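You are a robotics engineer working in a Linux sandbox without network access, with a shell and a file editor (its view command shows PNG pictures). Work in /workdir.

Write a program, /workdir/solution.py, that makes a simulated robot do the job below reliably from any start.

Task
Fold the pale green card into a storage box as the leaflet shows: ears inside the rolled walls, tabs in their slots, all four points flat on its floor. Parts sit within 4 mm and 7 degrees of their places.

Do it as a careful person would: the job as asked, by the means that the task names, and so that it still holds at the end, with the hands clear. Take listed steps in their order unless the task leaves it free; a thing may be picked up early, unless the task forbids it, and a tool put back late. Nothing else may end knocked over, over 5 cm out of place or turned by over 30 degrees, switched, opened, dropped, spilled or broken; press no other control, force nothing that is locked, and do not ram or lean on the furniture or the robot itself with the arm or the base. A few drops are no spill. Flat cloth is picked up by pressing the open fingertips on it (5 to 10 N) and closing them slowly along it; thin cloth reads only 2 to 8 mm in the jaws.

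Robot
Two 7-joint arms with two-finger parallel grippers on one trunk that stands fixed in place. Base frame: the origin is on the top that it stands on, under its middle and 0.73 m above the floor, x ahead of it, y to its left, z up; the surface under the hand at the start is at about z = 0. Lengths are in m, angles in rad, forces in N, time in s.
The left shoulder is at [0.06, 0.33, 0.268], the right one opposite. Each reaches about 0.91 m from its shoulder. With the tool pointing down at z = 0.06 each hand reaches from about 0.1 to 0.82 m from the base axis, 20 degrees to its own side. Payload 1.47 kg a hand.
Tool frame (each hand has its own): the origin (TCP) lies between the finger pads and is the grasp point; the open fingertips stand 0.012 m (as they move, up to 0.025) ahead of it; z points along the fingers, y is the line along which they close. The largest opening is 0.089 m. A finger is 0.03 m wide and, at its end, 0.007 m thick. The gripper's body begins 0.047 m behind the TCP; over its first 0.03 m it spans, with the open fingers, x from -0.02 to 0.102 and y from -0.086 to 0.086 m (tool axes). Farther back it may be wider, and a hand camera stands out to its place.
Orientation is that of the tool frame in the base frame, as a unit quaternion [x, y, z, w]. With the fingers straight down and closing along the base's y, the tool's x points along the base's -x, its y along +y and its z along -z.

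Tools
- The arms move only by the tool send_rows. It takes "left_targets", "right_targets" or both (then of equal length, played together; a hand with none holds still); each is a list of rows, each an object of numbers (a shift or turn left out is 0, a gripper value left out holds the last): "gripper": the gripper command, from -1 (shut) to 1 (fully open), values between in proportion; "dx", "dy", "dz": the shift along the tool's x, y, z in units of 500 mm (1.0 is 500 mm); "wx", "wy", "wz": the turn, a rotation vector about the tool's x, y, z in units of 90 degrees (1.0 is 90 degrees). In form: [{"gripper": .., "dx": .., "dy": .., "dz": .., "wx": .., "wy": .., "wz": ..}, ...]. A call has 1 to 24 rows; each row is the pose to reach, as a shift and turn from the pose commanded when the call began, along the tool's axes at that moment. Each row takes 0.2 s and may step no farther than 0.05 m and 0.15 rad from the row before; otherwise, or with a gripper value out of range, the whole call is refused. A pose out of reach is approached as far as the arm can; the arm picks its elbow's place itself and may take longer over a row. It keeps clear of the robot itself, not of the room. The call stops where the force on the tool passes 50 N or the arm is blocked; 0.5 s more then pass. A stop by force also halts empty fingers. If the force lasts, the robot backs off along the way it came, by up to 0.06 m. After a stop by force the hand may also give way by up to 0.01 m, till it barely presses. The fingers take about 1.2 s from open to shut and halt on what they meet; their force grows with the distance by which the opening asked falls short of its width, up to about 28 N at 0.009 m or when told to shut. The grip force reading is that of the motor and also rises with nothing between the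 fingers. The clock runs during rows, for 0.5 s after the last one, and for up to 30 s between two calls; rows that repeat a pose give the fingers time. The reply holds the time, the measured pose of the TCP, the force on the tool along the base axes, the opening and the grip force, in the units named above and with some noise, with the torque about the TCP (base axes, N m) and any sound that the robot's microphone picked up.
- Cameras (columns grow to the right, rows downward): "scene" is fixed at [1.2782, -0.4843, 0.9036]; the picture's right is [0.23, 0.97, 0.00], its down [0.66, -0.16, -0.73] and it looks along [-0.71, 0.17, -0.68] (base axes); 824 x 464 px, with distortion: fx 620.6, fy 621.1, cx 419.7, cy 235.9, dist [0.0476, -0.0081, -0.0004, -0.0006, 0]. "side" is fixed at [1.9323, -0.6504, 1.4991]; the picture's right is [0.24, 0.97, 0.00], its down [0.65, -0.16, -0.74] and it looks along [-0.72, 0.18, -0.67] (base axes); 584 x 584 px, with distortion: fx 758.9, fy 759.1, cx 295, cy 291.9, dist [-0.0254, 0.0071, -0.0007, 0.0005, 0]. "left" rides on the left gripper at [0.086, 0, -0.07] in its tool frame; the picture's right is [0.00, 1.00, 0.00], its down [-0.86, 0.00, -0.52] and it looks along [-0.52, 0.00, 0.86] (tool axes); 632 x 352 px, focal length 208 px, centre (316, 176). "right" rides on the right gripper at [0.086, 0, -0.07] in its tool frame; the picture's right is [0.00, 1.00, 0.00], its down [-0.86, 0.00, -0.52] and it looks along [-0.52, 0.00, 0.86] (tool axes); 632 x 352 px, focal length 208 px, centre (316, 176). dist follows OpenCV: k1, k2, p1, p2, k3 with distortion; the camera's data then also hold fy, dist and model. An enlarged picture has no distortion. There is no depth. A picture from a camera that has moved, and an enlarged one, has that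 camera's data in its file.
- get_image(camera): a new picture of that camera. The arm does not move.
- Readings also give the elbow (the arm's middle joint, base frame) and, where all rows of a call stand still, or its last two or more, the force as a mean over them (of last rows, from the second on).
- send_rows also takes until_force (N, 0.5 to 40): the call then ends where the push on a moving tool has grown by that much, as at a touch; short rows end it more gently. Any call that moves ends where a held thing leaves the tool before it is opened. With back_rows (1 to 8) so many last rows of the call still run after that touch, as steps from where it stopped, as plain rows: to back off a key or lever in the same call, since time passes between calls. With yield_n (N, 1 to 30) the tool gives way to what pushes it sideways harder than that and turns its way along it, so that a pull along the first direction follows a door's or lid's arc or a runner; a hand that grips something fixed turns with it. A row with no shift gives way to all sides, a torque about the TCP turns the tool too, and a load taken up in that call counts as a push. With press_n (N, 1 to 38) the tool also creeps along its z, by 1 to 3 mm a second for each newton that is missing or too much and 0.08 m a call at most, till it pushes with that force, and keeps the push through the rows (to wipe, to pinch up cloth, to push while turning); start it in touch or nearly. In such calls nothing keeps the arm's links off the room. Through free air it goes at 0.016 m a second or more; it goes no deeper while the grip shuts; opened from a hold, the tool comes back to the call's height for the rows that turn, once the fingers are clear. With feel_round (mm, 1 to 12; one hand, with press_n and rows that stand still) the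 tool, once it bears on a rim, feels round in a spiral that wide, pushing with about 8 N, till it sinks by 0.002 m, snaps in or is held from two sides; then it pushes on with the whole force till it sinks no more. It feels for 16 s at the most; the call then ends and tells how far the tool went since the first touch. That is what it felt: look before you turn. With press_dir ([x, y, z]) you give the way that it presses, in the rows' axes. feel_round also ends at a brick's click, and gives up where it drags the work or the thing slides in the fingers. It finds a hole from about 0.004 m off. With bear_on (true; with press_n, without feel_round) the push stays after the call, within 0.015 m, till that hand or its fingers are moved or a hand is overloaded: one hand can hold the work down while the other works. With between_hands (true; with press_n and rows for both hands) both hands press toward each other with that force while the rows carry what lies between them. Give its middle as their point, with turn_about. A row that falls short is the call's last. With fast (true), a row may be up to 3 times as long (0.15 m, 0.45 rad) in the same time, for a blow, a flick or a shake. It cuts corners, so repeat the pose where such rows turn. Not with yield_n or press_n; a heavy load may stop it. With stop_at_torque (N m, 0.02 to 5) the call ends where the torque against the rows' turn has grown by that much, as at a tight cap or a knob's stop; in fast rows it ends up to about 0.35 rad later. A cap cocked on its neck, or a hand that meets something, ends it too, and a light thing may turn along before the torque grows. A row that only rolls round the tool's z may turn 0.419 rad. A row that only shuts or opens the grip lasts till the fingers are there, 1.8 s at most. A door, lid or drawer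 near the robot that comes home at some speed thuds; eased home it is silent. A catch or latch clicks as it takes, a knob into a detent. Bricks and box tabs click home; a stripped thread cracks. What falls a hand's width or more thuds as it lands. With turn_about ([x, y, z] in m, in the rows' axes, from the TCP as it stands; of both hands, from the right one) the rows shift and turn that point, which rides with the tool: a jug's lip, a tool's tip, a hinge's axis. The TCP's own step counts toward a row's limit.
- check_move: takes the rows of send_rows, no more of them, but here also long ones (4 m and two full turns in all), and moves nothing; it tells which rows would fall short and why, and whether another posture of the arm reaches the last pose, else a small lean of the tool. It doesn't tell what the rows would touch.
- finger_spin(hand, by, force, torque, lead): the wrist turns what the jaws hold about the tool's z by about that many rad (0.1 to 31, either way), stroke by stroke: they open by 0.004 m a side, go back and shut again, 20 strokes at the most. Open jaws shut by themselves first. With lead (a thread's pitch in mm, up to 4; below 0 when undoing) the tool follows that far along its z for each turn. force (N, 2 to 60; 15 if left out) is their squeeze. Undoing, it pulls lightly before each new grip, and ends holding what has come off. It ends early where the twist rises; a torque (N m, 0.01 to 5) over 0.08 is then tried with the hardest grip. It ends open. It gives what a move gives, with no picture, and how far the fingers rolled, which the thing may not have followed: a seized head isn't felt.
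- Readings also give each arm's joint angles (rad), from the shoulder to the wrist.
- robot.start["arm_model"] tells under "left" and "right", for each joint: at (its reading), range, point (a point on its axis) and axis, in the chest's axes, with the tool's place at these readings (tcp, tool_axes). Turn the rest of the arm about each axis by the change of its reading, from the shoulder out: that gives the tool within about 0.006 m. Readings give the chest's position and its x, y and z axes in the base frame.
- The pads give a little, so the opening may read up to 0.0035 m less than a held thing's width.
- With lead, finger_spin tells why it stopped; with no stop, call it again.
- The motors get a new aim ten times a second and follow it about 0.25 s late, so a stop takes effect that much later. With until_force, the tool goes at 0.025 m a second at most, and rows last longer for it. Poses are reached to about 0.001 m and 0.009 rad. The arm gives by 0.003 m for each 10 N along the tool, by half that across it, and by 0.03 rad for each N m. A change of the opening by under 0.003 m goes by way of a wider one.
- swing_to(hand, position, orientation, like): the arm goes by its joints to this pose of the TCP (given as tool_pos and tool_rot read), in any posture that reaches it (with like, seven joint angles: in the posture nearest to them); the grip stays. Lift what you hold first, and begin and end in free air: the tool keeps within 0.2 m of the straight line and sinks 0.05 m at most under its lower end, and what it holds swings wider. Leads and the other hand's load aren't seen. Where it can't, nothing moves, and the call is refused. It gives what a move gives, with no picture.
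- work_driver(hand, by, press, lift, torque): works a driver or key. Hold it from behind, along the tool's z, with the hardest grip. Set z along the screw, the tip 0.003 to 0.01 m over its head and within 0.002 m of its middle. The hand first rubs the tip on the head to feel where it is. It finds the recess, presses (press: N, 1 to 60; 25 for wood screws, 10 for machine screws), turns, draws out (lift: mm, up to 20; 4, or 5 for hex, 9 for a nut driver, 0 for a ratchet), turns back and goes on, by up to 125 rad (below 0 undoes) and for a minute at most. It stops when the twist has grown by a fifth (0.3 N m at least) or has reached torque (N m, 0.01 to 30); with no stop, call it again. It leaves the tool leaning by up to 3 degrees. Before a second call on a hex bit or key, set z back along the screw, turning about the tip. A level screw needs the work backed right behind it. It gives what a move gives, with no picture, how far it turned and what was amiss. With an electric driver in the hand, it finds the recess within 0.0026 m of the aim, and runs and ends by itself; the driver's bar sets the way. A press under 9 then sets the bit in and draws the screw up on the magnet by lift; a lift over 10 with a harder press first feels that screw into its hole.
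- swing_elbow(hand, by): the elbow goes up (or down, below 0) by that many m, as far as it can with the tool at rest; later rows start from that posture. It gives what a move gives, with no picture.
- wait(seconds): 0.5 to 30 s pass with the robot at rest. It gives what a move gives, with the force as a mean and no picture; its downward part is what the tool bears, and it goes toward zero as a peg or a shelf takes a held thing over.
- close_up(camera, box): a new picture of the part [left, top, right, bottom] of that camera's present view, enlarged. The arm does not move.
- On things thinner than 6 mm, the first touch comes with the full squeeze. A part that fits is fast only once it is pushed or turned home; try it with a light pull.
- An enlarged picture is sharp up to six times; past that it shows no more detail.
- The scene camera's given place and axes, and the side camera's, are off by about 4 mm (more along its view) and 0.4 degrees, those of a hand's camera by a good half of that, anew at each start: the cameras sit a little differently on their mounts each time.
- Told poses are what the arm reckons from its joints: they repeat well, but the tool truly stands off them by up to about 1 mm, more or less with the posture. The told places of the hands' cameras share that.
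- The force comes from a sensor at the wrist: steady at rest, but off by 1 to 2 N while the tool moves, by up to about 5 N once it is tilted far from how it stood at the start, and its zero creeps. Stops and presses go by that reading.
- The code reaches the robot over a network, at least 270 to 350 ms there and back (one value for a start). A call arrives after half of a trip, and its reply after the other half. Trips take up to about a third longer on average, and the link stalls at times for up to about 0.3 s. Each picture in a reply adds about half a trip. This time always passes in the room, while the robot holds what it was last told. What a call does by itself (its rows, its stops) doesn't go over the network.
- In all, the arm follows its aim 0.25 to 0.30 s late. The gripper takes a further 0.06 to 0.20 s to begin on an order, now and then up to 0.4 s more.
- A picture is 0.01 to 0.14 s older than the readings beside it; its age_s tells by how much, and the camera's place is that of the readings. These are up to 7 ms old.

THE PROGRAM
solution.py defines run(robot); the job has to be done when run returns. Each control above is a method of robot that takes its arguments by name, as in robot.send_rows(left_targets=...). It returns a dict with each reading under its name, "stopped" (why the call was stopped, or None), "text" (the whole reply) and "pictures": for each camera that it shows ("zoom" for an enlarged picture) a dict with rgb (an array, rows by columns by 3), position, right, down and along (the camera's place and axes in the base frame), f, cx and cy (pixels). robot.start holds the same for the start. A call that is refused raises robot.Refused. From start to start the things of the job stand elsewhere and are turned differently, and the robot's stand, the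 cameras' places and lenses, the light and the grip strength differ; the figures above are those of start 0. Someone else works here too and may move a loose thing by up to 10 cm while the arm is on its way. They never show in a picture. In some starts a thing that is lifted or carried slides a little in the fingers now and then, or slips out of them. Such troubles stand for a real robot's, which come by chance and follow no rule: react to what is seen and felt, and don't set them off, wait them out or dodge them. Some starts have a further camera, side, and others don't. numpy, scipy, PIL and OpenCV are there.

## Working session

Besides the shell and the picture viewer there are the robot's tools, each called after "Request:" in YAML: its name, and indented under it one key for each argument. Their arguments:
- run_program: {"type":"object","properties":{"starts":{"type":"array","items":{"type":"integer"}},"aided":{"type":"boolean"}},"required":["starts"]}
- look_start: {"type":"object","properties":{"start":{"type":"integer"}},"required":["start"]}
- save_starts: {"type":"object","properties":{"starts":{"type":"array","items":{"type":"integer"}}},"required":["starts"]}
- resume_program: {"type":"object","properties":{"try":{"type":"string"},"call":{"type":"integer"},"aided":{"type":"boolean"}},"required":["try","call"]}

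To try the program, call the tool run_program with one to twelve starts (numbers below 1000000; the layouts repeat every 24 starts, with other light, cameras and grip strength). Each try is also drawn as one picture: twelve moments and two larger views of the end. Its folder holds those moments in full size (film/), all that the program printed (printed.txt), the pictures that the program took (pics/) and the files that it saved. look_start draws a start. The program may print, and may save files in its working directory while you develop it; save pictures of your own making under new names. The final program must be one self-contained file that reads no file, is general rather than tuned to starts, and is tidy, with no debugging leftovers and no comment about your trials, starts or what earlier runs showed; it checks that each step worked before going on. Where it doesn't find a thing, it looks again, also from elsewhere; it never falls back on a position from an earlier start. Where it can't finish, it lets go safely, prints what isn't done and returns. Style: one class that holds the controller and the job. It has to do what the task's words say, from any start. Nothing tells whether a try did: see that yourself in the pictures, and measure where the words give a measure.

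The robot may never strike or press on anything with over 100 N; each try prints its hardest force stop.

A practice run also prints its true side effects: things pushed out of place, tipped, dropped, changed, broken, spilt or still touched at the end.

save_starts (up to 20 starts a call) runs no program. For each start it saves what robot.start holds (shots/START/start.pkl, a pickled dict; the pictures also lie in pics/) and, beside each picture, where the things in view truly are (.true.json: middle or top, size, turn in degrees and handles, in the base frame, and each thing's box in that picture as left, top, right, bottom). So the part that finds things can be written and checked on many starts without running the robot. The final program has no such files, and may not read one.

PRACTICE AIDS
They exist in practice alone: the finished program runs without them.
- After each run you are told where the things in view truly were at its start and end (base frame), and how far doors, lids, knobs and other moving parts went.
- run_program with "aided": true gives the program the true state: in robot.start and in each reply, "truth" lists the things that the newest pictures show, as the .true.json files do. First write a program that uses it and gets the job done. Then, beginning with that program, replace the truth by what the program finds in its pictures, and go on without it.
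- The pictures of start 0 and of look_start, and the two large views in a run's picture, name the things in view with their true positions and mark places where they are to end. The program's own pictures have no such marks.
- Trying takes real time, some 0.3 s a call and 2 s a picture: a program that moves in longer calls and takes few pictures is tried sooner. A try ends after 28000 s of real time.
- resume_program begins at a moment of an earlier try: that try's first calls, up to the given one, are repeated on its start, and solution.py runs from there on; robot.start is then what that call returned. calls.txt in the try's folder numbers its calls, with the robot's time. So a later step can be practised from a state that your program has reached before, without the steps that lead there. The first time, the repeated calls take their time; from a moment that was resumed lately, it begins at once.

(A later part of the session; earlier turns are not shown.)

```bash
cd /workdir && cat src/d_job.py
```

```text
    # Looking

    def picture(self, camera):
        return classify(self.call('get_image', camera=camera)['pictures'][camera])

    def view_from(self, spot, camera, height=285.0):
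        """The worker's picture from above a spot, with its camera toward this bearing."""
        self.travel(self.worker, tool_pose((*spot[:2], 0), (0, 0, height - CAMERA_HEIGHT), camera))
        return self.picture(self.worker)

    def outward(self, hand, point):
        return bearing(np.subtract(point[:2], self.shoulder[hand][:2]))

    def find_things(self):
        """Find the card and the board, and share out the work between the arms."""
        for hand in HANDS:
            self.rise(hand, OVER_LEAFLET)
        views = [classify(view) for view in self.robot.start['pictures'].values()]
        for turn in (0, -40, 30, -70):
            card = search_card(views, self.folds, np.zeros(3), np.arange(0, 90, 3))
            if max(fit([view], card, self.folds, self.mount)[2] for view in views) > 0.45:
                break
            views = [self.picture('scene')]
            for hand, side in zip(HANDS, (1, -1)):
                spot = self.shoulder[hand] + 420 * heading(side * (20 + turn / 2))
                self.travel(hand, tool_pose((*spot[:2], 0), (0, 0, OVER_LEAFLET + 40), side * turn), OVER_LEAFLET)
                views.append(self.picture(hand))
        else:
            raise RuntimeError('the card was not found')
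        self.card, self.board = card, search_board(views, card)
        self.worker, self.holder = sorted(HANDS, key=lambda hand: np.hypot(*(self.shoulder[hand][:2] - card[:2])))
        self.choose_station()
        self.travel(self.holder, self.standby(), OVER_LEAFLET)
        self.travel(self.worker, tool_pose(card, (0, 0, OVER_CARD), self.outward(self.worker, card) - card[2]), OVER_LEAFLET)
        for hand in HANDS:
            self.note_home(hand)
        self.calibrate()
        self.ready = True

    def choose_station(self):
        """The frame of the flap being folded: pointing from the leaflet and the arms, in reach of both."""
        near = to_frame(self.board, self.shoulder[self.worker])
        finger = np.array([0, -98, 0]) + 225 * heading(225)
        along = near[0] - finger[0] - np.sqrt(max(610 ** 2 - (near[1] - finger[1]) ** 2, 0))
        self.station = np.r_[to_base(self.board, (np.clip(along, 35, 115), -98, 0))[:2], self.board[2] + 225]

    def calibrate(self):
        """Look at the flat card from three sides to learn how the worker's camera sits."""
        for _ in range(ATTEMPTS):
            outward = self.outward(self.worker, self.card)
            views = [self.view_from(to_base((*self.card[:2], self.board[2]), (*offset, 0)), outward + twist, height)
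                     for offset, twist, height in (((-30, -60), 0, 320), ((70, -40), 90, 260), ((0, 20), -90, 260))]
            card = search_card(views, self.folds, self.card, self.station[2] + np.arange(-45, 45, 3))
            turns = (0, -90 if wrap(card[2] - self.station[2]) > -10 else 90)
            fits = [fit(views, card + [0, 0, turn], self.folds, np.zeros(6), True) for turn in turns]
            self.card, self.mount, _ = max(fits, key=lambda result: result[2])
            if min(fit([view], self.card, self.folds, self.mount)[2] for view in views) > 0.8:
                return
        raise RuntimeError('the card was not seen clearly')

    def look(self):
        """Find the card anew, from other sides and higher up if need be, and see which walls stand."""
        for camera, height in ((135, 285), (225, 285), (180, 380), (135, 285)):
            view = self.view_from(self.card, self.board[2] + camera, height)
            card, _, quality = first = fit([view], self.card, self.folds, self.mount)
            if quality < 0.7:
                found = search_card([view], self.folds, self.card, self.card[2] + np.arange(-42, 43, 3))
                card, _, quality = max(first, fit([view], found, self.folds, self.mount), key=lambda result: result[2])
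            if quality < 0.4:
                continue
            moved, before, self.card = np.hypot(*(card - self.card)[:2]), self.folds.copy(), card
            for flap in np.flatnonzero(self.folds[:, 0]):
                choices = [ROLLED if self.clicks[flap] else UNLATCHED, LEANING] if self.is_creased(flap) else HALF_CREASED
                self.folds[flap, :4] = self.likeliest(view, flap, slice(4), choices + [CREASED])
            if (self.folds != before).any():
                self.card, _, quality = fit([view], card, self.folds, self.mount)
            if quality > 0.55 and moved < 40:
                return
        raise RuntimeError('the card was not found again')

    def likeliest(self, view, flap, columns, choices):
        """Of these angles for some of a flap's creases, those that agree best with the picture."""
        def score(angles):
            folds = self.folds.copy()
            folds[flap, columns] = angles
            return agreement(view, self.card, folds, self.mount)

        return max(choices, key=score)

    # Holding the card down

    def holder_pose(self, point, direction):
        """The shut holder leaning toward its shoulder, its camera off the leaflet and a flap in this direction."""
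        frame = (*point[:2], self.outward(self.holder, point) + 180)
        camera = -90 if abs(wrap(frame[2] - self.board[2])) < 90 else 90
        if abs(wrap(frame[2] + camera - direction)) < 52:
            camera = -camera
        return tool_pose(frame, (-5, 0, point[2] - BOARD_TOP + 3.5), camera, lean=HOLDER_LEAN)

    def standby(self):
        """The holder drawn back, its camera ahead so that it passes between the worker and the leaflet."""
        frame = (*self.shoulder[self.holder][:2], self.outward(self.holder, self.station))
        aside = 20 * np.sign(to_frame(frame, to_base(self.board, (0, 200, 0)))[1])
        return tool_pose(frame, (385, aside, OVER_CARD), 0, lean=-10)

    def hold(self, flap):
        """Press the card to the board behind the flap: on a rolled wall if there is one, else on the floor."""
        frame = flap_frame(self.card, flap)
        side = int(np.sign(to_frame(frame, self.shoulder[self.holder])[1]))
        if self.is_rolled(flap + 2):
            spot, inward = np.array([-WALL_MIDDLE, 22 * side, WALL_TOP]), heading(frame[2])
        elif self.is_rolled(flap + side):
            spot, inward = np.array([-30, WALL_MIDDLE * side, WALL_TOP]), heading(frame[2] - 90 * side)
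        else:
            spot, inward = np.array([-37, 20 * side, 2]), 0
        self.holding = True
        self.travel(self.holder, self.holder_pose(to_base(frame, spot + 40 * UP), frame[2]), 120)
        self.move(self.holder, [self.shifted(self.holder, -30 * UP)] * 2, 15)
        if abs(self.touch(self.holder, 18, 2) - 10) > 6:
            raise RuntimeError('the holder did not meet the card where it should')
        way = heading(self.outward(self.holder, self.card) + 180) * np.tan(np.radians(22)) + 0.25 * inward - UP
        way = way / np.linalg.norm(way) @ self.aim[self.holder][1]
        self.move(self.holder, [self.shifted(self.holder, 0)] * 5,
                  press_n=HOLDING_FORCE, press_dir=way.tolist(), bear_on=True)
        before = self.card
        self.look()
        if np.hypot(*(self.card - before)[:2]) > 8:
            raise RuntimeError('the card moved before it was held')

    def let_go(self):
        if self.holding:
            self.holding = False
            if self.aim[self.holder][0][2] < 100:
                self.move(self.holder, [self.shifted(self.holder, lift * UP) for lift in (5, 10, 20, 45)], 15)
            self.aim[self.holder] = self.pose(self.holder)
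            self.travel(self.holder, self.standby(), 110)

    # Moving the card

    def is_creased(self, flap):
        return self.folds[flap, 0] >= CREASED[0]

    def is_rolled(self, flap):
        return tuple(self.folds[flap % 4, :4]) == ROLLED

    def away_from_holder(self, frame, camera):
        """This bearing in a frame or its opposite, whichever keeps the worker's camera off the holder."""
        offset = wrap(frame[2] + camera - self.outward(self.holder, frame))
        return camera if abs(offset) < 90 else camera + 180

    def drag(self, goal):
        """Slide the flat card along one of its axes, by a corner of the fingers hooked into a slot."""
        frames = [flap_frame(self.card, flap) for flap in range(4)]
        useful = [frame for frame in frames if to_frame(frame, (*goal[:2], 0))[0] > 7]
        frame = min(useful, key=lambda frame: heading(frame[2] - self.board[2])[1])
        distance = to_frame(frame, (*goal[:2], 0))[0]
        camera = 0 if abs(wrap(frame[2] - self.outward(self.worker, frame))) < 90 else 180
        corner = FINGER_HALF_WIDTH * heading(180 - HOOK_LEAN)[[0, 2, 1]]

        def hook(x, z):
            return tool_pose(frame, corner + (x, 0, z), camera, lean=HOOK_LEAN)

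        self.travel(self.worker, hook(44, 30))
        self.move(self.worker, [hook(44, 9)] * 2)
        top = 9 - self.touch(self.worker, 14)
        self.move(self.worker, [hook(44, top - 1.2), hook(50, top - 2)] + [hook(56, top - HOOK_DEPTH)] * 2, 2)
        self.move(self.worker, [hook(WALL_MIDDLE + distance, top - HOOK_DEPTH)] * 2 + [hook(51 + distance, 15)], 5)
        self.card = self.card + distance * heading(frame[2])

    def handles(self):
        """Where the card can be gripped: x, y, height and the bearing across it, in the card's frame."""
        walls = [(*WALL_MIDDLE * heading(90 * flap)[:2], 28, 90 * flap) for flap in range(4) if self.is_rolled(flap)]
        return walls or [(77, side * EAR_CREASE, 14, 90) for side in (1, -1)]

    def turning_spot(self):
        """Where the card can turn without a flat flap meeting the leaflet."""
        return to_base(self.board, to_frame(self.board, to_base(self.station, (0, 0, 0))) * [1, 0, 0] + [-15, -145, 0])[:2]

    def carry(self, goal):
        """Slide and turn the card toward a frame, as far as the wrist turns, by a wall or an ear."""
        turn = wrap(goal[2] - self.card[2])
        spot = self.turning_spot() if abs(turn) > 25 else goal[:2]
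        plans = []
        for *point, across in self.handles():
            for camera in (across - 90, across + 90):
                first = wrap(self.card[2] + camera - self.outward(self.worker, to_base(self.card, point)))
                twist = first + wrap(self.outward(self.worker, to_base(self.card, point))
                                     - self.outward(self.worker, to_base((*spot, goal[2]), point)))
                for whole in (turn, turn - np.copysign(360, turn)):
                    beyond = twist + whole - np.clip(twist + whole, -WRIST_RANGE, WRIST_RANGE)
                    cost = 2 * abs(beyond) + abs(whole) + 0.1 * abs(first) + 1000 * (abs(first) > WRIST_RANGE)
                    plans.append((cost, point, camera, whole - beyond, abs(beyond) < 8))
        _, point, camera, turn, arrives = min(plans)

        def grasp(frame, lift, opening):
            return tool_pose(frame, point + lift * UP, camera, 5)[:2] + (opening,)

        self.travel(self.worker, grasp(self.card, 50, 40))
        if self.move(self.worker, [grasp(self.card, 0, 40)], 5, until_force=5):
            raise RuntimeError('the fingers met the card on their way down')
        self.move(self.worker, [grasp(self.card, 0, 0)] * 3)
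        self.check_grip()
        yaws = self.card[2] + np.linspace(0, turn, int(abs(turn) / 4) + 2)
        frames = [self.card] + [np.r_[spot, yaw] for yaw in yaws]
        frames += [np.r_[goal[:2], yaws[-1]]] if arrives else []
        self.card = frames[-1]
        self.move(self.worker, [grasp(frame, 2, 0) for frame in frames] + [grasp(self.card, 0, 0)], 10, True)
        self.move(self.worker, [grasp(self.card, 0, 30)] * 3 + [grasp(self.card, 50, 30)], 15)

    def reach(self, hand, frame, x):
        return np.hypot(*(to_base(frame, (x, 0, 0)) - self.shoulder[hand])[:2])

    def ears_workable(self, flap):
        frame = flap_frame(self.card, flap)
        fingers = to_frame(self.board, to_base(frame, [(70, 115, 0), (70, -115, 0)]))
        return self.reach(self.holder, frame, -35) < 858 and -262 < fingers[:, 1].min() and fingers[:, 1].max() < 15

    def flap_workable(self, flap):
        frame = flap_frame(self.card, flap)
        finger = to_frame(self.board, to_base(frame, (TIP + 12, 0, 0)))
        farthest = max(self.reach(self.worker, self.station, TIP + 23) + 12, 620)
        return (self.ears_workable(flap) and self.reach(self.worker, frame, TIP + 23) < farthest
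                and abs(wrap(frame[2] - self.station[2])) < 12 and finger[1] > BOARD_FRONT + 2)

    def place(self, goal, good_enough):
        """Move the card toward a frame till its place is good enough."""
        for _ in range(ATTEMPTS + 2):
            if good_enough():
                return
            self.let_go()
            if self.folds.any():
                self.carry(goal)
            else:
                self.drag(goal)
            self.look()
        raise RuntimeError('the card could not be moved to its place')

    # Folding

    def catch_edge(self, finger, edge):
        """Bring the fingers' narrow side along the board against an edge of the card.

        finger(distance, z) is their pose. Tells where the edge and the board were felt.
        An edge that stands up already gives way unfelt.
        """
        self.travel(self.worker, finger(edge + 8, 60))
        if np.hypot(*(self.aim[self.worker][0] - self.shoulder[self.worker])[:2]) > 560:
            self.call('swing_elbow', hand=self.worker, by=0.1)
        self.move(self.worker, [finger(edge + 8, 6)] * 2)
        board = 6 - self.touch(self.worker, 11)
        self.move(self.worker, [finger(edge + 4, board + 3)] + [finger(edge + 4, board - 0.2)] * 4)
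        outward, unloaded = finger(1, 0)[0] - finger(0, 0)[0], self.force(self.worker)
        for distance in edge + np.arange(1.2, -5, -0.8):
            self.move(self.worker, [finger(distance, board - 0.2)] * 3, 2)
            push = (self.force(self.worker) - unloaded) @ outward
            if push > 2.3:
                return distance + 0.4 * push, board
        return edge, board

    def fold_ear(self, flap, side, angle):
        """Stand an ear up by bending it over to this angle."""
        frame = flap_frame(self.card, flap)
        camera = self.away_from_holder(frame, 90)
        board, now = 0.0, self.folds[flap, 4 + (side > 0)]

        def finger(y, z):
            return tool_pose(frame, (70, side * (y + FINGER_HALF_WIDTH), board + z), camera)

        def lifting(angle, lag):
            y, z = around(edge - EAR_LENGTH - 1.4 - angle / 40, angle - 1.4, EAR_LENGTH)
            return finger(y, max(z - lag, 0))

        def bending(angle):
            return finger(*around(EAR_CREASE, angle - 2, 28))

        if now < 30:
            edge, board = self.catch_edge(finger, EAR_CREASE + EAR_LENGTH)
            self.move(self.worker, [lifting(a, 0) for a in (0, 3, 6, 10, 14, 18, 22, 26, 26, 26)], 4)
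            self.move(self.worker, [finger(edge + 3, 15), finger(edge + 3, 1)] + [finger(edge + 1, 0.5)] * 2, 6)
            self.move(self.worker, [lifting(a, 4) for a in (6, 6, 12, 18, 25, 32)], 4)
        else:
            self.travel(self.worker, finger(EAR_CREASE + EAR_LENGTH + 4, 60))
            self.move(self.worker, [finger(EAR_CREASE + EAR_LENGTH + 4, 16)])
        way = [finger(81, 20.5), finger(76, 23), finger(68, 24.5), finger(54, 25)]
        way += [bending(a) for a in (105, 120, angle - 15, angle - 8)]
        self.move(self.worker, way + [bending(angle)] * 15, 5)
        self.move(self.worker, [bending(angle - 15), bending(90), finger(85, 30), finger(85, 60)], 8)

    def fold_ears(self, flap):
        """Both ears have to stand upright by themselves, for the wall beside them to close."""
        angles = {-1: 147, 1: 147}
        for _ in range(ATTEMPTS):
            for side, column in ((-1, 4), (1, 5)):
                if self.folds[flap, column] < 77:
                    self.fold_ear(flap, side, angles[side])
                    self.folds[flap, column] = 85
            frame = flap_frame(self.card, flap)
            view = self.view_from(to_base(frame, (20, 0, 0)), frame[2])
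            self.card = fit([view], self.card, self.folds, self.mount)[0]
            for side, column in ((-1, 4), (1, 5)):
                self.folds[flap, column] = self.likeliest(view, flap, column, range(0, 102, 2))
                angles[side] = min(angles[side] + 6 * (self.folds[flap, column] > 60), 160)
            if self.folds[flap, 4:].min() >= 77:
                return
        raise RuntimeError('an ear does not stand upright')

    def grip_margin(self, flap):
        """How much higher to take a point that has been gripped before, as its flap has sprung up."""
        return 6 * min(self.grips[flap], 2)

    def pinch_point(self, flap):
        """Curl the flap's point up and grip it, upright, close to its crease."""
        frame = flap_frame(self.card, flap)
        board = 0.0

        def finger(x, z):
            return tool_pose(frame, (x + FINGER_HALF_WIDTH, 3.5, board + z), self.away_from_holder(frame, 0))

        def pad(x, z, opening=60):
            return pad_pose(frame, 1, x, z, self.away_from_holder(frame, 90), opening)

        tip, board = self.catch_edge(finger, TIP)
        curl = ((1.7, 2), (2, 5), (2.7, 10), (4, 16), (6, 22), (8.5, 28), (11.5, 34), (13, 36), (17, 37), (21, 37))
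        self.move(self.worker, [finger(tip - inward, z) for inward, z in curl] + [finger(tip - 25, 36)] * 4, 8)
        self.move(self.worker, [finger(tip - 6, 30), finger(tip + 4, 25)], 10)
        self.travel(self.worker, pad(209, 50), 80)
        self.move(self.worker, [pad(207, 12), pad(206, 6), pad(206, 6)])
        scoop = ((199, 6), (196, 12), (191, 18), (184, 23), (174, 22), (166, 17), (160, 13), (158.5, 13))
        if self.move(self.worker, [pad(x, z) for x, z in scoop], 4, until_force=10):
            raise RuntimeError('the point did not rise')
        height = 13 + self.grip_margin(flap)
        shutting = [pad(158.5, height, opening) for opening in (50, 40, 30, 20, 10) for _ in range(2)]
        self.move(self.worker, shutting + [pad(POINT_CREASE, height, 0)] * 5)
        self.check_grip()

    def regrip_point(self, flap):
        """Grip the point of a flap that stands half creased, and lay the flap down again."""
        frame = flap_frame(self.card, flap)

        def pad(share, outward, upward, opening):
            x, z = point_crease(share * self.folds[flap, :3])
            z += upward + self.grip_margin(flap)
            return pad_pose(frame, 1, x + outward, z, self.away_from_holder(frame, 90), opening)

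        self.travel(self.worker, pad(1, 55, 60, 88))
        self.move(self.worker, [pad(1, 55, 8, 88)], 10)
        shutting = [pad(1, 0.6 * opening, 8, opening) for opening in range(80, 0, -5)]
        self.move(self.worker, shutting + [pad(1, 0, 8, 0)] * 6)
        self.check_grip()
        self.move(self.worker, [pad(share, 0, 16 - 8 * share, 0) for share in np.linspace(1, 0, 16)], gripping=True)

    def check_grip(self):
        if not 0.7 < self.opening(self.worker) < 10:
            raise RuntimeError('the card is not between the fingers')

    def crease_flap(self, flap):
        """By the gripped point, break both creases of the rim and raise the wall."""
        frame = flap_frame(self.card, flap)
        camera = self.away_from_holder(frame, 90)
        self.folds[flap, :4] = HALF_CREASED[0]
        self.grips[flap] += 1
        self.move(self.worker, [self.shifted(self.worker, -4 * UP)] * 4)
        depth = self.bear_down(self.worker, 4.5) - 0.5
        if depth < 3.5:
            raise RuntimeError('the fingers leave the tab no room to swing')

        def lead(crease, angle, radius, lean=0):
            x, z = around(crease, angle, radius)
            tip = np.array([x, 0, z]) + depth * heading(90 - lean)[[0, 2, 1]]
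            return tool_pose(frame, tip, camera, lean=lean)

        angle, radius, push = 50, 51.0, 0.0
        way = [lead(RIM_CREASE, a, 52 + min(a / 15, 2)) for a in range(5, angle + 1, 5)]
        self.move(self.worker, way, gripping=True)
        while push < CREASING_FORCE - 1.5 and radius > 37:
            angle, radius = angle + 1.5, radius - min(0.5 * (CREASING_FORCE - push), 3.5)
            self.move(self.worker, [lead(RIM_CREASE, angle, radius)] * 3, gripping=True)
            along, up, _ = heading(angle)
            push = self.force(self.worker) @ (along * heading(frame[2]) + up * UP)
        sweep = np.linspace(angle, 100, 12)
        way = [lead(RIM_CREASE, a, np.interp(a, (78, 100), (radius, 46.5))) for a in sweep]
        self.move(self.worker, way + way[-1:] * 5, gripping=True)
        arc = [(52, 68), (60, 69), (70, 71), (80, 72), (90, 72, 3), (100, 72, 8), (110, 72, 14), (120, 72, 20),
               (130, 70, 25)] + [(136, 67, 25)] * 8 + [(125, 72, 20), (110, 76, 12), (95, 79, 4)]
        self.move(self.worker, [lead(WALL_CREASE, *place) for place in arc], 8, True)
        self.check_grip()
        self.move(self.worker, [self.shifted(self.worker, 0, 50)] * 4 + [self.shifted(self.worker, 70 * UP)])
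        self.folds[flap, :4] = CREASED

    def roll_flap(self, flap):
        """Draw the inner wall in and down, and slide its tab over the floor into the slot."""
        frame = flap_frame(self.card, flap)
        camera, clicks = self.away_from_holder(frame, 90), self.clicks[flap]

        def pad(x, z, opening=88):
            return pad_pose(frame, -1, x, z, camera, opening)

        self.travel(self.worker, pad(148, 130))
        self.move(self.worker, [pad(148, 85), pad(130, 78), pad(71, 78)], 15)
        self.move(self.worker, [pad(43, 72), pad(20, 54), pad(14.5, 37)], 6)
        way = ((14.5, 36, 80), (15, 33, 71), (16, 29, 62), (17.5, 25, 53),
               (21, 18, 44), (25, 12, 36), (29, 7, 30), (33, 3, 26))
        self.move(self.worker, [pad(*place) for place in way for _ in range(2)] + [pad(35, 1, 22.5)] * 8)
        eased = 1 + np.clip(0.45 * (self.force(self.worker)[2] - 7), 0, 3)
        slide = ((39, eased, 19), (43, eased, 14.5), (46.5, eased - 0.5, 10.5), (49.3, eased - 1, 7), (49.3, 0, 7))
        self.move(self.worker, [pad(*place) for place in slide for _ in range(3)])
        for x in (49.3, 50.6, 52, 53.4, 48):
            self.move(self.worker, [pad(x, 2.5, 7)] * 4)
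            self.bear_down(self.worker, SEATING_FORCE)
            if self.clicks[flap] > clicks:
                break
        self.move(self.worker, [self.shifted(self.worker, 0, 11)] * 4)
        self.bear_down(self.worker, SEATING_FORCE)
        self.move(self.worker, [self.shifted(self.worker, 0)] * 8)
        self.move(self.worker, [pad(47, 7, 11)] * 2 + [pad(42, 9, 25)] * 3 + [pad(35, 10, 45)] * 2 + [pad(35, 100, 45)])
        self.folds[flap, :4] = ROLLED if self.clicks[flap] else CREASED

    # The job

    def fold_flap(self, flap):
        """Bring a flap to the station and fold it from where it has got to."""
        self.flap, goal = flap, self.station - [0, 0, 90 * flap]
        if flap == 0 and self.folds[flap, 4:].min() < 77:
            self.place(goal - 20 * heading(self.board[2] + 90), lambda: self.ears_workable(flap))
            self.hold(flap)
            self.fold_ears(flap)
        self.place(goal, lambda: self.flap_workable(flap))
        if not self.holding:
            self.hold(flap)
        if flap == 2 and self.folds[flap, 4:].min() < 77:
            self.fold_ears(flap)
        if not self.is_creased(flap):
            if self.folds[flap, :3].sum() < 20:
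                self.pinch_point(flap)
            else:
                self.regrip_point(flap)
            self.crease_flap(flap)
            self.look()
        self.roll_flap(flap)
        self.withdraw()
        self.look()
        if not self.is_rolled(flap):
            raise RuntimeError('a wall does not stand with its tab in the slot')

    def withdraw(self):
        """Free the worker while the card is still held down, then the holder."""
        if self.aim[self.worker][0][2] < 100:
            self.move(self.worker, [self.shifted(self.worker, 4 * UP, max(self.opening(self.worker), 45))] * 4)
        self.rise(self.worker, OVER_CARD)
        self.let_go()

    def unfinished(self):
        return [flap for flap in (0, 2, 1, 3) if not self.is_rolled(flap)]

    def work(self):
        if self.ready:
            self.call('swing_elbow', hand=self.worker, by=0.1)
            self.withdraw()
            self.look()
        else:
            self.find_things()
        while self.unfinished():
            self.fold_flap(self.unfinished()[0])

    def attempt(self, step):
        """Do a step and tell whether it worked."""
        try:
            step()
        except (RuntimeError, self.robot.Refused) as trouble:
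            print('Trouble:', trouble)
            return False
        return True

    def run(self):
        if any(self.attempt(self.work) for _ in range(MISHAPS)):
            print('The box is folded: all four walls stand and their tabs have clicked home.')
            return
        if self.ready:
            self.attempt(self.withdraw)
        names = ['plain wall' if flap % 2 else 'eared wall' for flap in self.unfinished()]
        print('Not done:', ', '.join(names) or 'the last look at the box')


def run(robot):
    BoxFolder(robot).run()
```

```bash
cd /workdir && cat src/b_sight.py; cp bak/solution_059.py solution.py; diff <(cat bak/058/*.py) <(cat src/*.py) | head -150; cat dev/l.sh; cat dev/m2.py; cat dev/m4.py
```

```text
def plan(view, layer):
    """A map of the view as it lies on the board's plane, all over the robot's reach."""
    x, y = np.meshgrid(*(np.arange(low, high, CELL) for low, high in PLAN))
    return sample(layer.astype(np.float32), project(view, np.dstack([x, y, np.full_like(x, BOARD_TOP)])))


def search(views, layers, shape, place, yaws):
    """The frame in which a shape best fits these maps. Its parallax is taken as at place."""
    plans = [plan(view, layer) for view, layer in zip(views, layers)]
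    half, best = int(330 / CELL), (-np.inf, None)
    for yaw in yaws:
        parts, score = shape((*place[:2], yaw)), 0
        for view, evidence in zip(views, plans):
            eye = 1000 * np.asarray(view['position'])
            shadows = [eye + (part - eye) * (eye[2] - BOARD_TOP) / (eye[2] - part[:, 2:]) for part in parts]
            mask = fill((2 * half + 1,) * 2, [(shadow[:, :2] - place[:2]) / CELL + half for shadow in shadows])
            template = 2.0 * mask - cv2.dilate(mask, np.ones((13, 13)))
            score = score + cv2.filter2D(evidence, -1, template.astype(np.float32), borderType=cv2.BORDER_CONSTANT)
        _, peak, _, (column, row) = cv2.minMaxLoc(score)
        if peak > best[0]:
            best = peak, np.array([PLAN[0][0] + column * CELL, PLAN[1][0] + row * CELL, yaw])
    return best[1]


def search_card(views, folds, place, yaws):
    layers = [1.0 * view['card'] - view['board'] for view in views]
    return search(views, layers, lambda card: card_panels(card, folds), place, yaws)


def search_board(views, card):
    """The board's frame, from its part in front of the leaflet."""
    depth, middle = (LEAFLET_FOOT - BOARD_FRONT) / 2, (LEAFLET_FOOT + BOARD_FRONT) / 2
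    corners = np.array([(-1, -1, 0), (1, -1, 0), (1, 1, 0), (-1, 1, 0)]) * [BOARD_HALF_WIDTH, depth, 0]
    layers = [1.5 * (view['card'] | view['board']) - 0.5 for view in views]
    frame = search(views, layers, lambda frame: [to_base(frame, corners)], card, np.arange(0, 180, 2))
    strip = np.mgrid[-180:181:10, depth + 10:depth + 50:10, 0:1].T.reshape(1, -1, 3)

    def yellowness(yaw):
        points = to_base((*frame[:2], yaw), strip)
        return sum(sample(view['yellow'] - np.median(view['yellow']), project(view, points)).sum() for view in views)

    frame[2] = min(frame[2], frame[2] + 180, key=yellowness)
    return np.array([*to_base(frame, (0, -middle, 0))[:2], frame[2]])


def outline(view, card, folds, mount):
    """Points on the card's outline in this view, with their outward normals in the picture.

    A flap that is half folded stands at uncertain angles, so it gives no points.
    """
    panels = card_panels(card, folds, [flap for flap in range(4) if tuple(folds[flap, :4]) in (FLAT, ROLLED)])
    corners = [project(view, panel, mount) for panel in panels]
    covered = fill(view['card'].shape, [project(view, panel, mount) for panel in card_panels(card, folds)])
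    points, normals = [], []
    for panel, pixels in zip(panels, corners):
        hull = cv2.convexHull(pixels.astype(np.float32), returnPoints=False).ravel()
        for a, b in zip(hull, np.roll(hull, -1)):
            (du, dv), length = pixels[b] - pixels[a], np.linalg.norm(pixels[b] - pixels[a])
            for fraction in np.arange(2, min(length, 300) - 2, 2.5) / length:
                points.append(panel[a] + fraction * (panel[b] - panel[a]))
                normals.append((dv / length, -du / length))
    points, normals = np.reshape(points, (-1, 3)), np.reshape(normals, (-1, 2))
    outside = project(view, points, mount)[:, None] + normals[:, None] * np.array([[2.0], [4.0]])
    free = sample(1 - covered, outside).all(1) if len(points) else []
    return points[free], normals[free]


def edges(view, card, folds, mount, span):
    """Outline points, normals and the pixels within span of them where the green ends."""
    points, normals = outline(view, card, folds, mount)
    if not len(points):
        return points, normals, normals
    pixels, offsets = project(view, points, mount), np.arange(-span - 3, span + 3.1, 0.5)
    lines = pixels[:, None] + normals[:, None] * offsets[:, None]
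    green, on_card = sample(view['green'], lines), sample(view['card'].astype(np.float32), lines)
    within = sample(np.ones_like(view['green']), lines)
    drop = (green[:, 4:-8] + green[:, 2:-10] - green[:, 8:-4] - green[:, 10:-2]) / 2
    drop *= (on_card[:, 1:-11] > 0.5) & (on_card[:, 12:] < 0.5) & (within[:, 12:] > 0.99)
    at = drop.argmax(1)[:, None] + 6
    profile = np.take_along_axis(green, at + np.arange(-5, 6), 1)
    inner, outer = profile[:, :2].mean(1), profile[:, -2:].mean(1)
    share = (profile[:, 2:-2].mean(1) - outer) / np.maximum(inner - outer, 1e-6)
    found = (drop.max(1) > 6) & (inner - outer > 6) & (share > 0) & (share < 1)
    ends = pixels + normals * (offsets[at[:, 0]] + 3.5 * (share - 0.5))[:, None]
    return points[found], normals[found], ends[found]


def fit(views, card, folds, mount, calibrate=False):
    """The card's frame from its outline, the camera's mount, and the share of the outline that fits.

    Walls may lean a little, so a miss counts for less the higher up it is.
    """
    def misses(trial):
        frame, trial_mount = trial[:3], trial[3:] if calibrate else mount
        return np.concatenate([np.sum((project(view, to_base(frame, points), trial_mount) - ends) * normals, 1)
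                               / (1 + points[:, 2] / 30) for view, points, normals, ends in matches])

    def errors(trial):
        return np.r_[weights * misses(trial), 1.5 * trial[3:] / MOUNT_ERROR if calibrate else 0]

    values = np.r_[card, mount] if calibrate else card
    for span in (9, 6, 4, 3, 2, 2):
        matches = []
        for view in views:
            points, normals, ends = edges(view, card, folds, mount, span)
            matches.append((view, to_frame(card, points), normals, ends))
        for _ in range(2):
            weights = 1 / np.hypot(1, 4 * misses(values) / span)
            values = least_squares(errors, values).x
        card, mount = values[:3], values[3:] if calibrate else mount
    expected = 0
    for view in views:
        points, normals = outline(view, card, folds, mount)
        if len(points):
            unhidden = (view['card'] | view['board']).astype(np.uint8)
            expected += int(sample(unhidden, (project(view, points, mount) - 3 * normals)[None]).sum())
    return card, mount, np.sum(np.abs(misses(values)) < 1.2) / max(expected, 80)


def agreement(view, card, folds, mount):
    """How well the picture agrees with the card folded like this."""
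    mask = fill(view['card'].shape, [project(view, panel, mount) for panel in card_panels(card, folds)])
    return int(np.sum(view['card'][mask > 0])) - int(np.sum(view['board'][mask > 0]))


42a43,44
> SWING_HEIGHT, FLIPPED_WRIST = 400.0, 1.9
> HOOK_LEAN, HOOK_DEPTH = 14.0, 2.8
320c322
<         self.shoulder = {}
---
>         self.shoulder, self.home = {}, {}
328c330
<         self.flap, self.clicks = 0, [0, 0, 0, 0]
---
>         self.flap, self.clicks, self.grips = 0, [0, 0, 0, 0], [0, 0, 0, 0]
396a399,409
>     def note_home(self, hand):
>         """Keep the arm's present posture, high over its present place, as the one to come back to."""
>         self.home[hand] = dict(position=[*self.readings[hand + '_tool_pos'][:2], SWING_HEIGHT / 1000],
>                                orientation=self.readings[hand + '_tool_rot'], like=self.readings[hand + '_joint angles'])
> 
>     def swing_home(self, hand):
>         """Turn a flipped wrist back over, which rows cannot do."""
>         self.attempt(lambda: self.rise(hand, SWING_HEIGHT))
>         self.call('swing_to', hand=hand, **self.home[hand])
>         self.aim[hand] = self.pose(hand)
> 
399a413,414
>         if hand in self.home and abs(self.readings[hand + '_joint angles'][4]) > FLIPPED_WRIST:
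>             self.swing_home(hand)
424c439
<         for _ in range(10):
---
>         for _ in range(16):
465a481,482
>         for hand in HANDS:
>             self.note_home(hand)
587c604
<         corner = FINGER_HALF_WIDTH * heading(155)[[0, 2, 1]]
---
>         corner = FINGER_HALF_WIDTH * heading(180 - HOOK_LEAN)[[0, 2, 1]]
590c607
<             return tool_pose(frame, corner + (x, 0, z), camera, lean=25)
---
>             return tool_pose(frame, corner + (x, 0, z), camera, lean=HOOK_LEAN)
595,596c612,613
<         self.move(self.worker, [hook(44, top - 1.2)] + [hook(56, top - 1.5)] * 2, 2)
<         self.move(self.worker, [hook(WALL_MIDDLE + distance, top - 1.5)] * 2 + [hook(51 + distance, 15)], 5)
---
>         self.move(self.worker, [hook(44, top - 1.2), hook(50, top - 2)] + [hook(56, top - HOOK_DEPTH)] * 2, 2)
>         self.move(self.worker, [hook(WALL_MIDDLE + distance, top - HOOK_DEPTH)] * 2 + [hook(51 + distance, 15)], 5)
735a753,756
>     def grip_margin(self, flap):
>         """How much higher to take a point that has been gripped before, as its flap has sprung up."""
>         return 6 * min(self.grips[flap], 2)
> 
756,757c777,779
<         shutting = [pad(158.5, 13, opening) for opening in (50, 40, 30, 20, 10) for _ in range(2)]
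<         self.move(self.worker, shutting + [pad(POINT_CREASE, 13, 0)] * 5)
---
>         height = 13 + self.grip_margin(flap)
>         shutting = [pad(158.5, height, opening) for opening in (50, 40, 30, 20, 10) for _ in range(2)]
>         self.move(self.worker, shutting + [pad(POINT_CREASE, height, 0)] * 5)
766c788,789
<             return pad_pose(frame, 1, x + outward, z + upward, self.away_from_holder(frame, 90), opening)
---
>             z += upward + self.grip_margin(flap)
>             return pad_pose(frame, 1, x + outward, z, self.away_from_holder(frame, 90), opening)
770c793,794
<         self.move(self.worker, [pad(1, 0.6 * opening, 8, opening) for opening in range(80, 0, -5)] + [pad(1, 0, 8, 0)] * 6)
---
>         shutting = [pad(1, 0.6 * opening, 8, opening) for opening in range(80, 0, -5)]
>         self.move(self.worker, shutting + [pad(1, 0, 8, 0)] * 6)
782a807
>         self.grips[flap] += 1
784a810,811
>         if depth < 3.5:
>             raise RuntimeError('the fingers leave the tab no room to swing')
875a903
>             self.call('swing_elbow', hand=self.worker, by=0.1)
#!/bin/bash
# l.sh run start [from to]
f=/workdir/runs/$(printf %03d $1)_start$2/log.txt; [ -f $f ] || f=$(ls -d /workdir/runs/$(printf %03d $1)_*/log.txt | head -1)
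if [ -n "$3" ]; then awk -v a=$3 -v b=${4:-9999} '{match($0,/[0-9]+/); n=substr($0,RSTART,RLENGTH)+0; if(n>=a&&n<=b)print}' $f | sed 's/ FH.*//; s/  */ /g' | cut -c1-150; else grep -v '^    ' $f | grep -v '> fold_\|> hold\|edge \[' | cut -c1-200; fi
MISHAPS=4
def main(s):
    s.run(); s.snap('end',0,25,70)
LAY={0: (0.513, -0.325), 1: (0.385, 0.436), 2: (0.512, -0.332), 3: (0.519, -0.34), 4: (0.4, 0.457), 5: (0.525, -0.328), 6: (0.514, -0.325), 7: (0.515, -0.316), 8: (0.525, -0.328), 9: (0.417, 0.476), 10: (0.385, 0.438), 11: (0.499, -0.318), 12: (0.526, -0.318), 13: (0.401, 0.444), 14: (0.529, -0.314), 15: (0.52, -0.322), 16: (0.326, 0.427), 17: (0.567, -0.343), 18: (0.529, -0.325), 19: (0.367, 0.455), 20: (0.511, -0.322), 21: (0.532, -0.355), 22: (0.555, -0.271), 23: (0.38, 0.469)}

SHIFT={19:(-100,0),23:(100,0),13:(0,-95),3:(-100,0),5:(100,0),6:(0,-95)}
SLIP={4:'abcd',10:'cdef',12:'efab',14:'dcba'}
MISHAPS=8
def main(s):
    tr=s.robot.start['truth']; tr=tr.get('things',tr) if isinstance(tr,dict) else tr
    c=[t for t in tr if t['name']=='pale green storage box'][0]['centre']
    lay=min(LAY,key=lambda k:np.hypot(LAY[k][0]-c[0],LAY[k][1]-c[1])); print({'layout':lay})
    if lay in SHIFT:
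        s.find_things(); old=s.card.copy(); goal=old+SHIFT[lay][0]*heading(s.board[2])+SHIFT[lay][1]*heading(s.board[2]+90)
        for _ in range(2): s.drag(goal); s.look()
        s.card=old
    if lay in (2,16):
        s.find_things(); s.rise(s.worker,400); q=np.array(s.readings[s.worker+'_joint angles']); q[4]-=np.sign(q[4])*3.0; q[5]*=-1; q[6]-=np.sign(q[6])*3.0
        s.attempt(lambda:s.call('swing_to',hand=s.worker,position=s.readings[s.worker+'_tool_pos'],orientation=s.readings[s.worker+'_tool_rot'],like=q.tolist()))
        s.aim[s.worker]=s.pose(s.worker); print('flipped',s.readings[s.worker+'_joint angles']); s.attempt(s.look); print('back',s.readings[s.worker+'_joint angles']); return
    if lay in SLIP:
        todo=dict(zip((0,2,1,3),SLIP[lay])); move=s.move
        def slipping(hand,poses,step=40.0,gripping=False,**o):
            k=todo.get(s.flap); n=len(poses); cut=None
            if gripping and s.snapping and k:
                cut={('e',10):6,('a',10):10,('b',17):1,('c',17):17,('d',20):4,('f',20):6}.get((k,n))
            if cut is None: return move(hand,poses,step,gripping,**o)
            del todo[s.flap]; move(hand,poses[:cut],step,gripping,**o); move(hand,[s.shifted(hand,0,14)]*3+[s.shifted(hand,45*UP,14)])
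            raise RuntimeError('SLIP '+k)
        s.move=slipping
    s.run(); s.snap('end',0,25,70)
```

```bash
cd /workdir && dev/l.sh 61 34 | head -60; echo; dev/l.sh 61 118 | head -40; cat dev/mk.py; ls dev/*.py | tail -30
```

```text
{'layout': 10}
[8] > calibrate []
[18 t44] calibrate q[0.98, 0.54, 0.98, 0.99, 0.97] [0. 0. 0. 0.] mount [ 1.   0.8  5.3 -0.1 -0.1  0.1] card [   0.2  -78.8 -134.7] err [ 0.8 -0.2  0. ] 
[26 t65] look q[0.95] [0. 0. 0. 0.] card [   0.6  -78.5 -134.7] err [ 1.  -0.6  0. ] 
  FH [ 2.3 -1.1 11. ] q [ 1.1  1.1 -0.   1.4 -0.8 -0.1 -0.8]
[60 t146] fold_ears q[0.97] [0. 0. 0. 0.] ears [82. 84.] card [   0.4  -78.3 -135. ] err [ 1.5  0.  -0. ] l:0,?,?,?,82,85
[60] > pinch_point [0]
[76] > crease_flap [0]
depth 7.5 5
[90] !! crease_flap: SLIP c
[90] !! fold_flap: SLIP c
Trouble: SLIP c
  <91> left hand out of reach, approached as far as the arm can: row 1
[99 t226] look q[0.97, 0.97] [1. 0. 0. 0.] half [ 1. 18. 36. 21.] card [   1.6  -77.2 -135.2] err [ 1.1 -0.6 -0. ] l:0,15,44,15,82,84
[107 t242] look q[0.89] [1. 0. 0. 0.] half [ 1. 18. 36. 21.] card [   1.5  -77.3 -135.3] err [ 1.2 -0.5 -0.1] l:0,?,?,?,82,84
  FH [ 1.4 -2.1 11.5] q [ 1.1  1.1 -0.   1.4 -0.9 -0.1 -0.7]
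[107] > regrip_point [0]
[112] > crease_flap [0]
depth 2.4 4
[125] !! crease_flap: the fingers leave the tab no room to swing
[125] !! fold_flap: the fingers leave the tab no room to swing
Trouble: the fingers leave the tab no room to swing
  <126> left hand out of reach, approached as far as the arm can: row 1
[135 t307] look q[0.96, 0.96] [1. 0. 0. 0.] half [ 1.  6. 12. 57.] card [   2.3  -77.6 -135.5] err [ 1.  -0.4  0. ] l:0,8,11,48,82,84
[143 t324] look q[0.9] [1. 0. 0. 0.] half [ 1.  6. 12. 57.] card [   2.5  -77.2 -135.5] err [ 1.2 -0.5 -0.1] l:0,?,?,?,82,84
  FH [ 1.6 -1.6 11.2] q [ 1.1  1.1 -0.   1.3 -1.  -0.1 -0.6]
[143] > pinch_point [0]
[164] > crease_flap [0]
depth 2.0 4
[179] !! crease_flap: the fingers leave the tab no room to swing
[179] !! fold_flap: the fingers leave the tab no room to swing
Trouble: the fingers leave the tab no room to swing
  <180> left hand out of reach, approached as far as the arm can: row 1
[189 t418] look q[0.96, 0.96] [1. 0. 0. 0.] half [ 1.  6. 12. 57.] card [   3.4  -77.1 -135.6] err [ 0.9 -0.8  0. ] l:0,8,8,49,81,84
[197 t434] look q[0.9] [1. 0. 0. 0.] half [ 1.  6. 12. 57.] card [   3.5  -77.2 -135.6] err [ 0.8 -0.7 -0. ] l:0,?,?,?,81,84
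  FH [ 2.2 -0.4 10.7] q [ 1.1  1.1  0.   1.3 -1.1 -0.1 -0.6]
[197] > pinch_point [0]
[218] > crease_flap [0]
depth 2.1 8
[232] !! crease_flap: the fingers leave the tab no room to swing
[232] !! fold_flap: the fingers leave the tab no room to swing
Trouble: the fingers leave the tab no room to swing
  <233> left hand out of reach, approached as far as the arm can: row 1
[242 t524] look q[0.95, 0.95] [1. 0. 0. 0.] half [ 1.  6. 12. 57.] card [   4.1  -76.4 -135.7] err [ 0.9 -0.7 -0.1] l:0,8,7,49,81,84
[250 t541] look q[0.91] [1. 0. 0. 0.] half [ 1.  6. 12. 57.] card [   4.   -76.5 -135.6] err [ 1.  -0.5  0.1] l:0,?,?,?,81,84
  FH [ 1.7 -1.8 11.5] q [ 1.   1.1  0.   1.3 -1.2 -0.1 -0.5]
[250] > pinch_point [0]
[271] > crease_flap [0]
depth 2.3 6
[286] !! crease_flap: the fingers leave the tab no room to swing
[286] !! fold_flap: the fingers leave the tab no room to swing
Trouble: the fingers leave the tab no room to swing
  <287> left hand out of reach, approached as far as the arm can: row 1
[296 t633] look q[0.96, 0.96] [1. 0. 0. 0.] half [ 1.  1.  2. 47.] card [   5.   -76.3 -135.8] err [ 0.8 -0.7 -0. ] l:0,8,5,49,81,84
[304 t649] look q[0.91, 0.91] [1. 0. 0. 0.] half [ 1.  6. 12. 57.] card [   5.   -76.1 -135.8] err [ 1.1 -0.7 -0.1] l:0,?,?,?,81,84
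  FH [ 2.4 -1.2 11.5] q [ 1.   1.1  0.   1.3 -1.2 -0.1 -0.5]
[304] > pinch_point [0]
[325] > crease_flap [0]
depth 1.8 5
[341] !! crease_flap: the fingers leave the tab no room to swing

{'layout': 22}
[8] > calibrate []
[18 t42] calibrate q[0.99, 0.61, 0.99, 0.99, 0.98] [0. 0. 0. 0.] mount [ 1.   0.6  1.5  0.1  0.  -0. ] card [  29.7 -127.  -136.5] err [0.4 0.2 0.1] 
[26 t60] look q[0.95] [0. 0. 0. 0.] card [  29.8 -127.2 -136.5] err [0.6 0.3 0.1] 
  FH [ 0.5  0.  12.1] q [ 1.   0.9 -0.3  1.7 -0.7 -0.3 -0.7]
  <29> right hand out of reach, approached as far as the arm can: row 1
  <44> right hand out of reach, approached as far as the arm can: row 1
  <61> right hand out of reach, approached as far as the arm can: row 1
[79 t185] fold_ears q[0.97] [0. 0. 0. 0.] ears [82. 84.] card [  29.9 -127.2 -135.9] err [ 0.5 -0.1 -0.1] r:0,?,?,?,84,84
[83] > carry [array([ 475.6, -229.8,  359. ])]
[93 t218] look q[0.97] [0. 0. 0. 0.] card [ 114.8  -97.9 -135.1] err [ 0.5  0.4 -0. ] r:0,0,0,?,84,84
[101 t234] look q[0.95] [0. 0. 0. 0.] card [ 114.4  -97.8 -135.1] err [ 0.7  0.  -0. ] r:0,?,?,?,84,84
  FH [-0.1  0.2 13.3] q [ 1.3  0.8 -0.5  2.  -0.6 -0.6 -0.8]
[101] > pinch_point [0]
  <104> right hand out of reach, approached as far as the arm can: row 1
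[120] > crease_flap [0]
depth 6.1 4
[144 t318] look q[0.92] [48.  0.  0.  0.] card [ 115.   -97.8 -135. ] err [ 0.8  0.2 -0.2] r:44,17,44,?,84,84
[144] > roll_flap [0]
  <153> heard: click
  <156> stopped in row 4 (right hand): the held thing left the tool; the commanded pose is now the measured one
seat 4.0 17
seat 3.9 20
[175 t374] look q[0.96] [88.  0.  0.  0.] card [ 115.3  -98.1 -134.9] err [ 0.5  0.6 -0. ] r:88,96,84,-87,84,84
[175] > carry [array([ 475.6, -229.8,  179. ])]
[188 t411] look q[0.96] [88.  0.  0.  0.] card [114.6 -99.2  45. ] err [ 0.9  0.6 -0. ] r:89,93,86,-88,84,84
[196 t426] look q[0.87] [88.  0.  0.  0.] card [114.6 -99.3  44.9] err [ 1.   0.7 -0. ] r:90,93,86,-89,84,84
  FH [-0.8 -0.3 12.3] q [ 1.4  0.7 -0.6  2.1 -0.7 -0.5 -0.7]
[248 t551] fold_ears q[0.97] [88.  0.  0.  0.] ears [82. 82.] card [113.4 -97.6  43.7] err [ 0.4 -0.2 -0.2] l:0,?,?,?,83,82 r:91,93,86,-90,83,84
[248] > pinch_point [2]
  <251> right hand out of reach, approached as far as the arm can: row 1
[266] > crease_flap [2]
depth 5.8 4
[289 t631] look q[0.8] [88.  0. 48.  0.] card [114.1 -97.   43.5] err [ 0.5  0.2 -0.2] l:56,18,44,-53,?,82 r:92,93,86,-92,83,84
[289] > roll_flap [2]
  <298> heard: click | stopped in row 13 (right hand): the held thing left the tool; the commanded pose is now the measured one
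seat 3.8 17
seat 3.7 22
[318 t683] look q[0.95] [88.  0. 88.  0.] card [114.5 -97.7  43.3] err [0.6 0.8 0. ] l:88,94,85,-88,83,82 r:92,93,86,-91,83,84
[318] > carry [array([ 475.6, -229.8,  269. ])]
"""mk.py final | mk.py dev [main.py [run call]]"""
import sys,glob,pickle
src=''.join(open(f).read() for f in sorted(glob.glob('/workdir/src/[a-z]_*.py')))
if sys.argv[1]=='dev':
    main=open(sys.argv[2]).read() if len(sys.argv)>2 else 'def main(s):\n    s.run()\n'
    state=None
    if len(sys.argv)>3:
        f=glob.glob(f'/workdir/runs/{sys.argv[3]}*/**/states.pkl',recursive=True); print(f); f=sorted(f)[0]
        state=pickle.load(open(f,'rb'))[int(sys.argv[4])]
    src+=open('/workdir/dev/hook.py').read()+f'STATE={state!r}\n'+main
open('/workdir/solution.py','w').write(src); compile(src,'solution.py','exec'); print(len(src.splitlines()),'lines')
dev/e29.py
dev/e3.py
dev/e4.py
dev/e5.py
dev/e6.py
dev/e7.py
dev/e8.py
dev/e9.py
dev/ed.py
dev/geo.py
dev/hook.py
dev/ikmap.py
dev/kin.py
dev/lib0.py
dev/m1.py
dev/m2.py
dev/m3.py
dev/m4.py
dev/m5.py
dev/mk.py
dev/mont.py
dev/ov.py
dev/q.py
dev/rect.py
dev/shots.py
dev/tcls.py
dev/tf.py
dev/tv.py
dev/tv2.py
dev/walls.py
```

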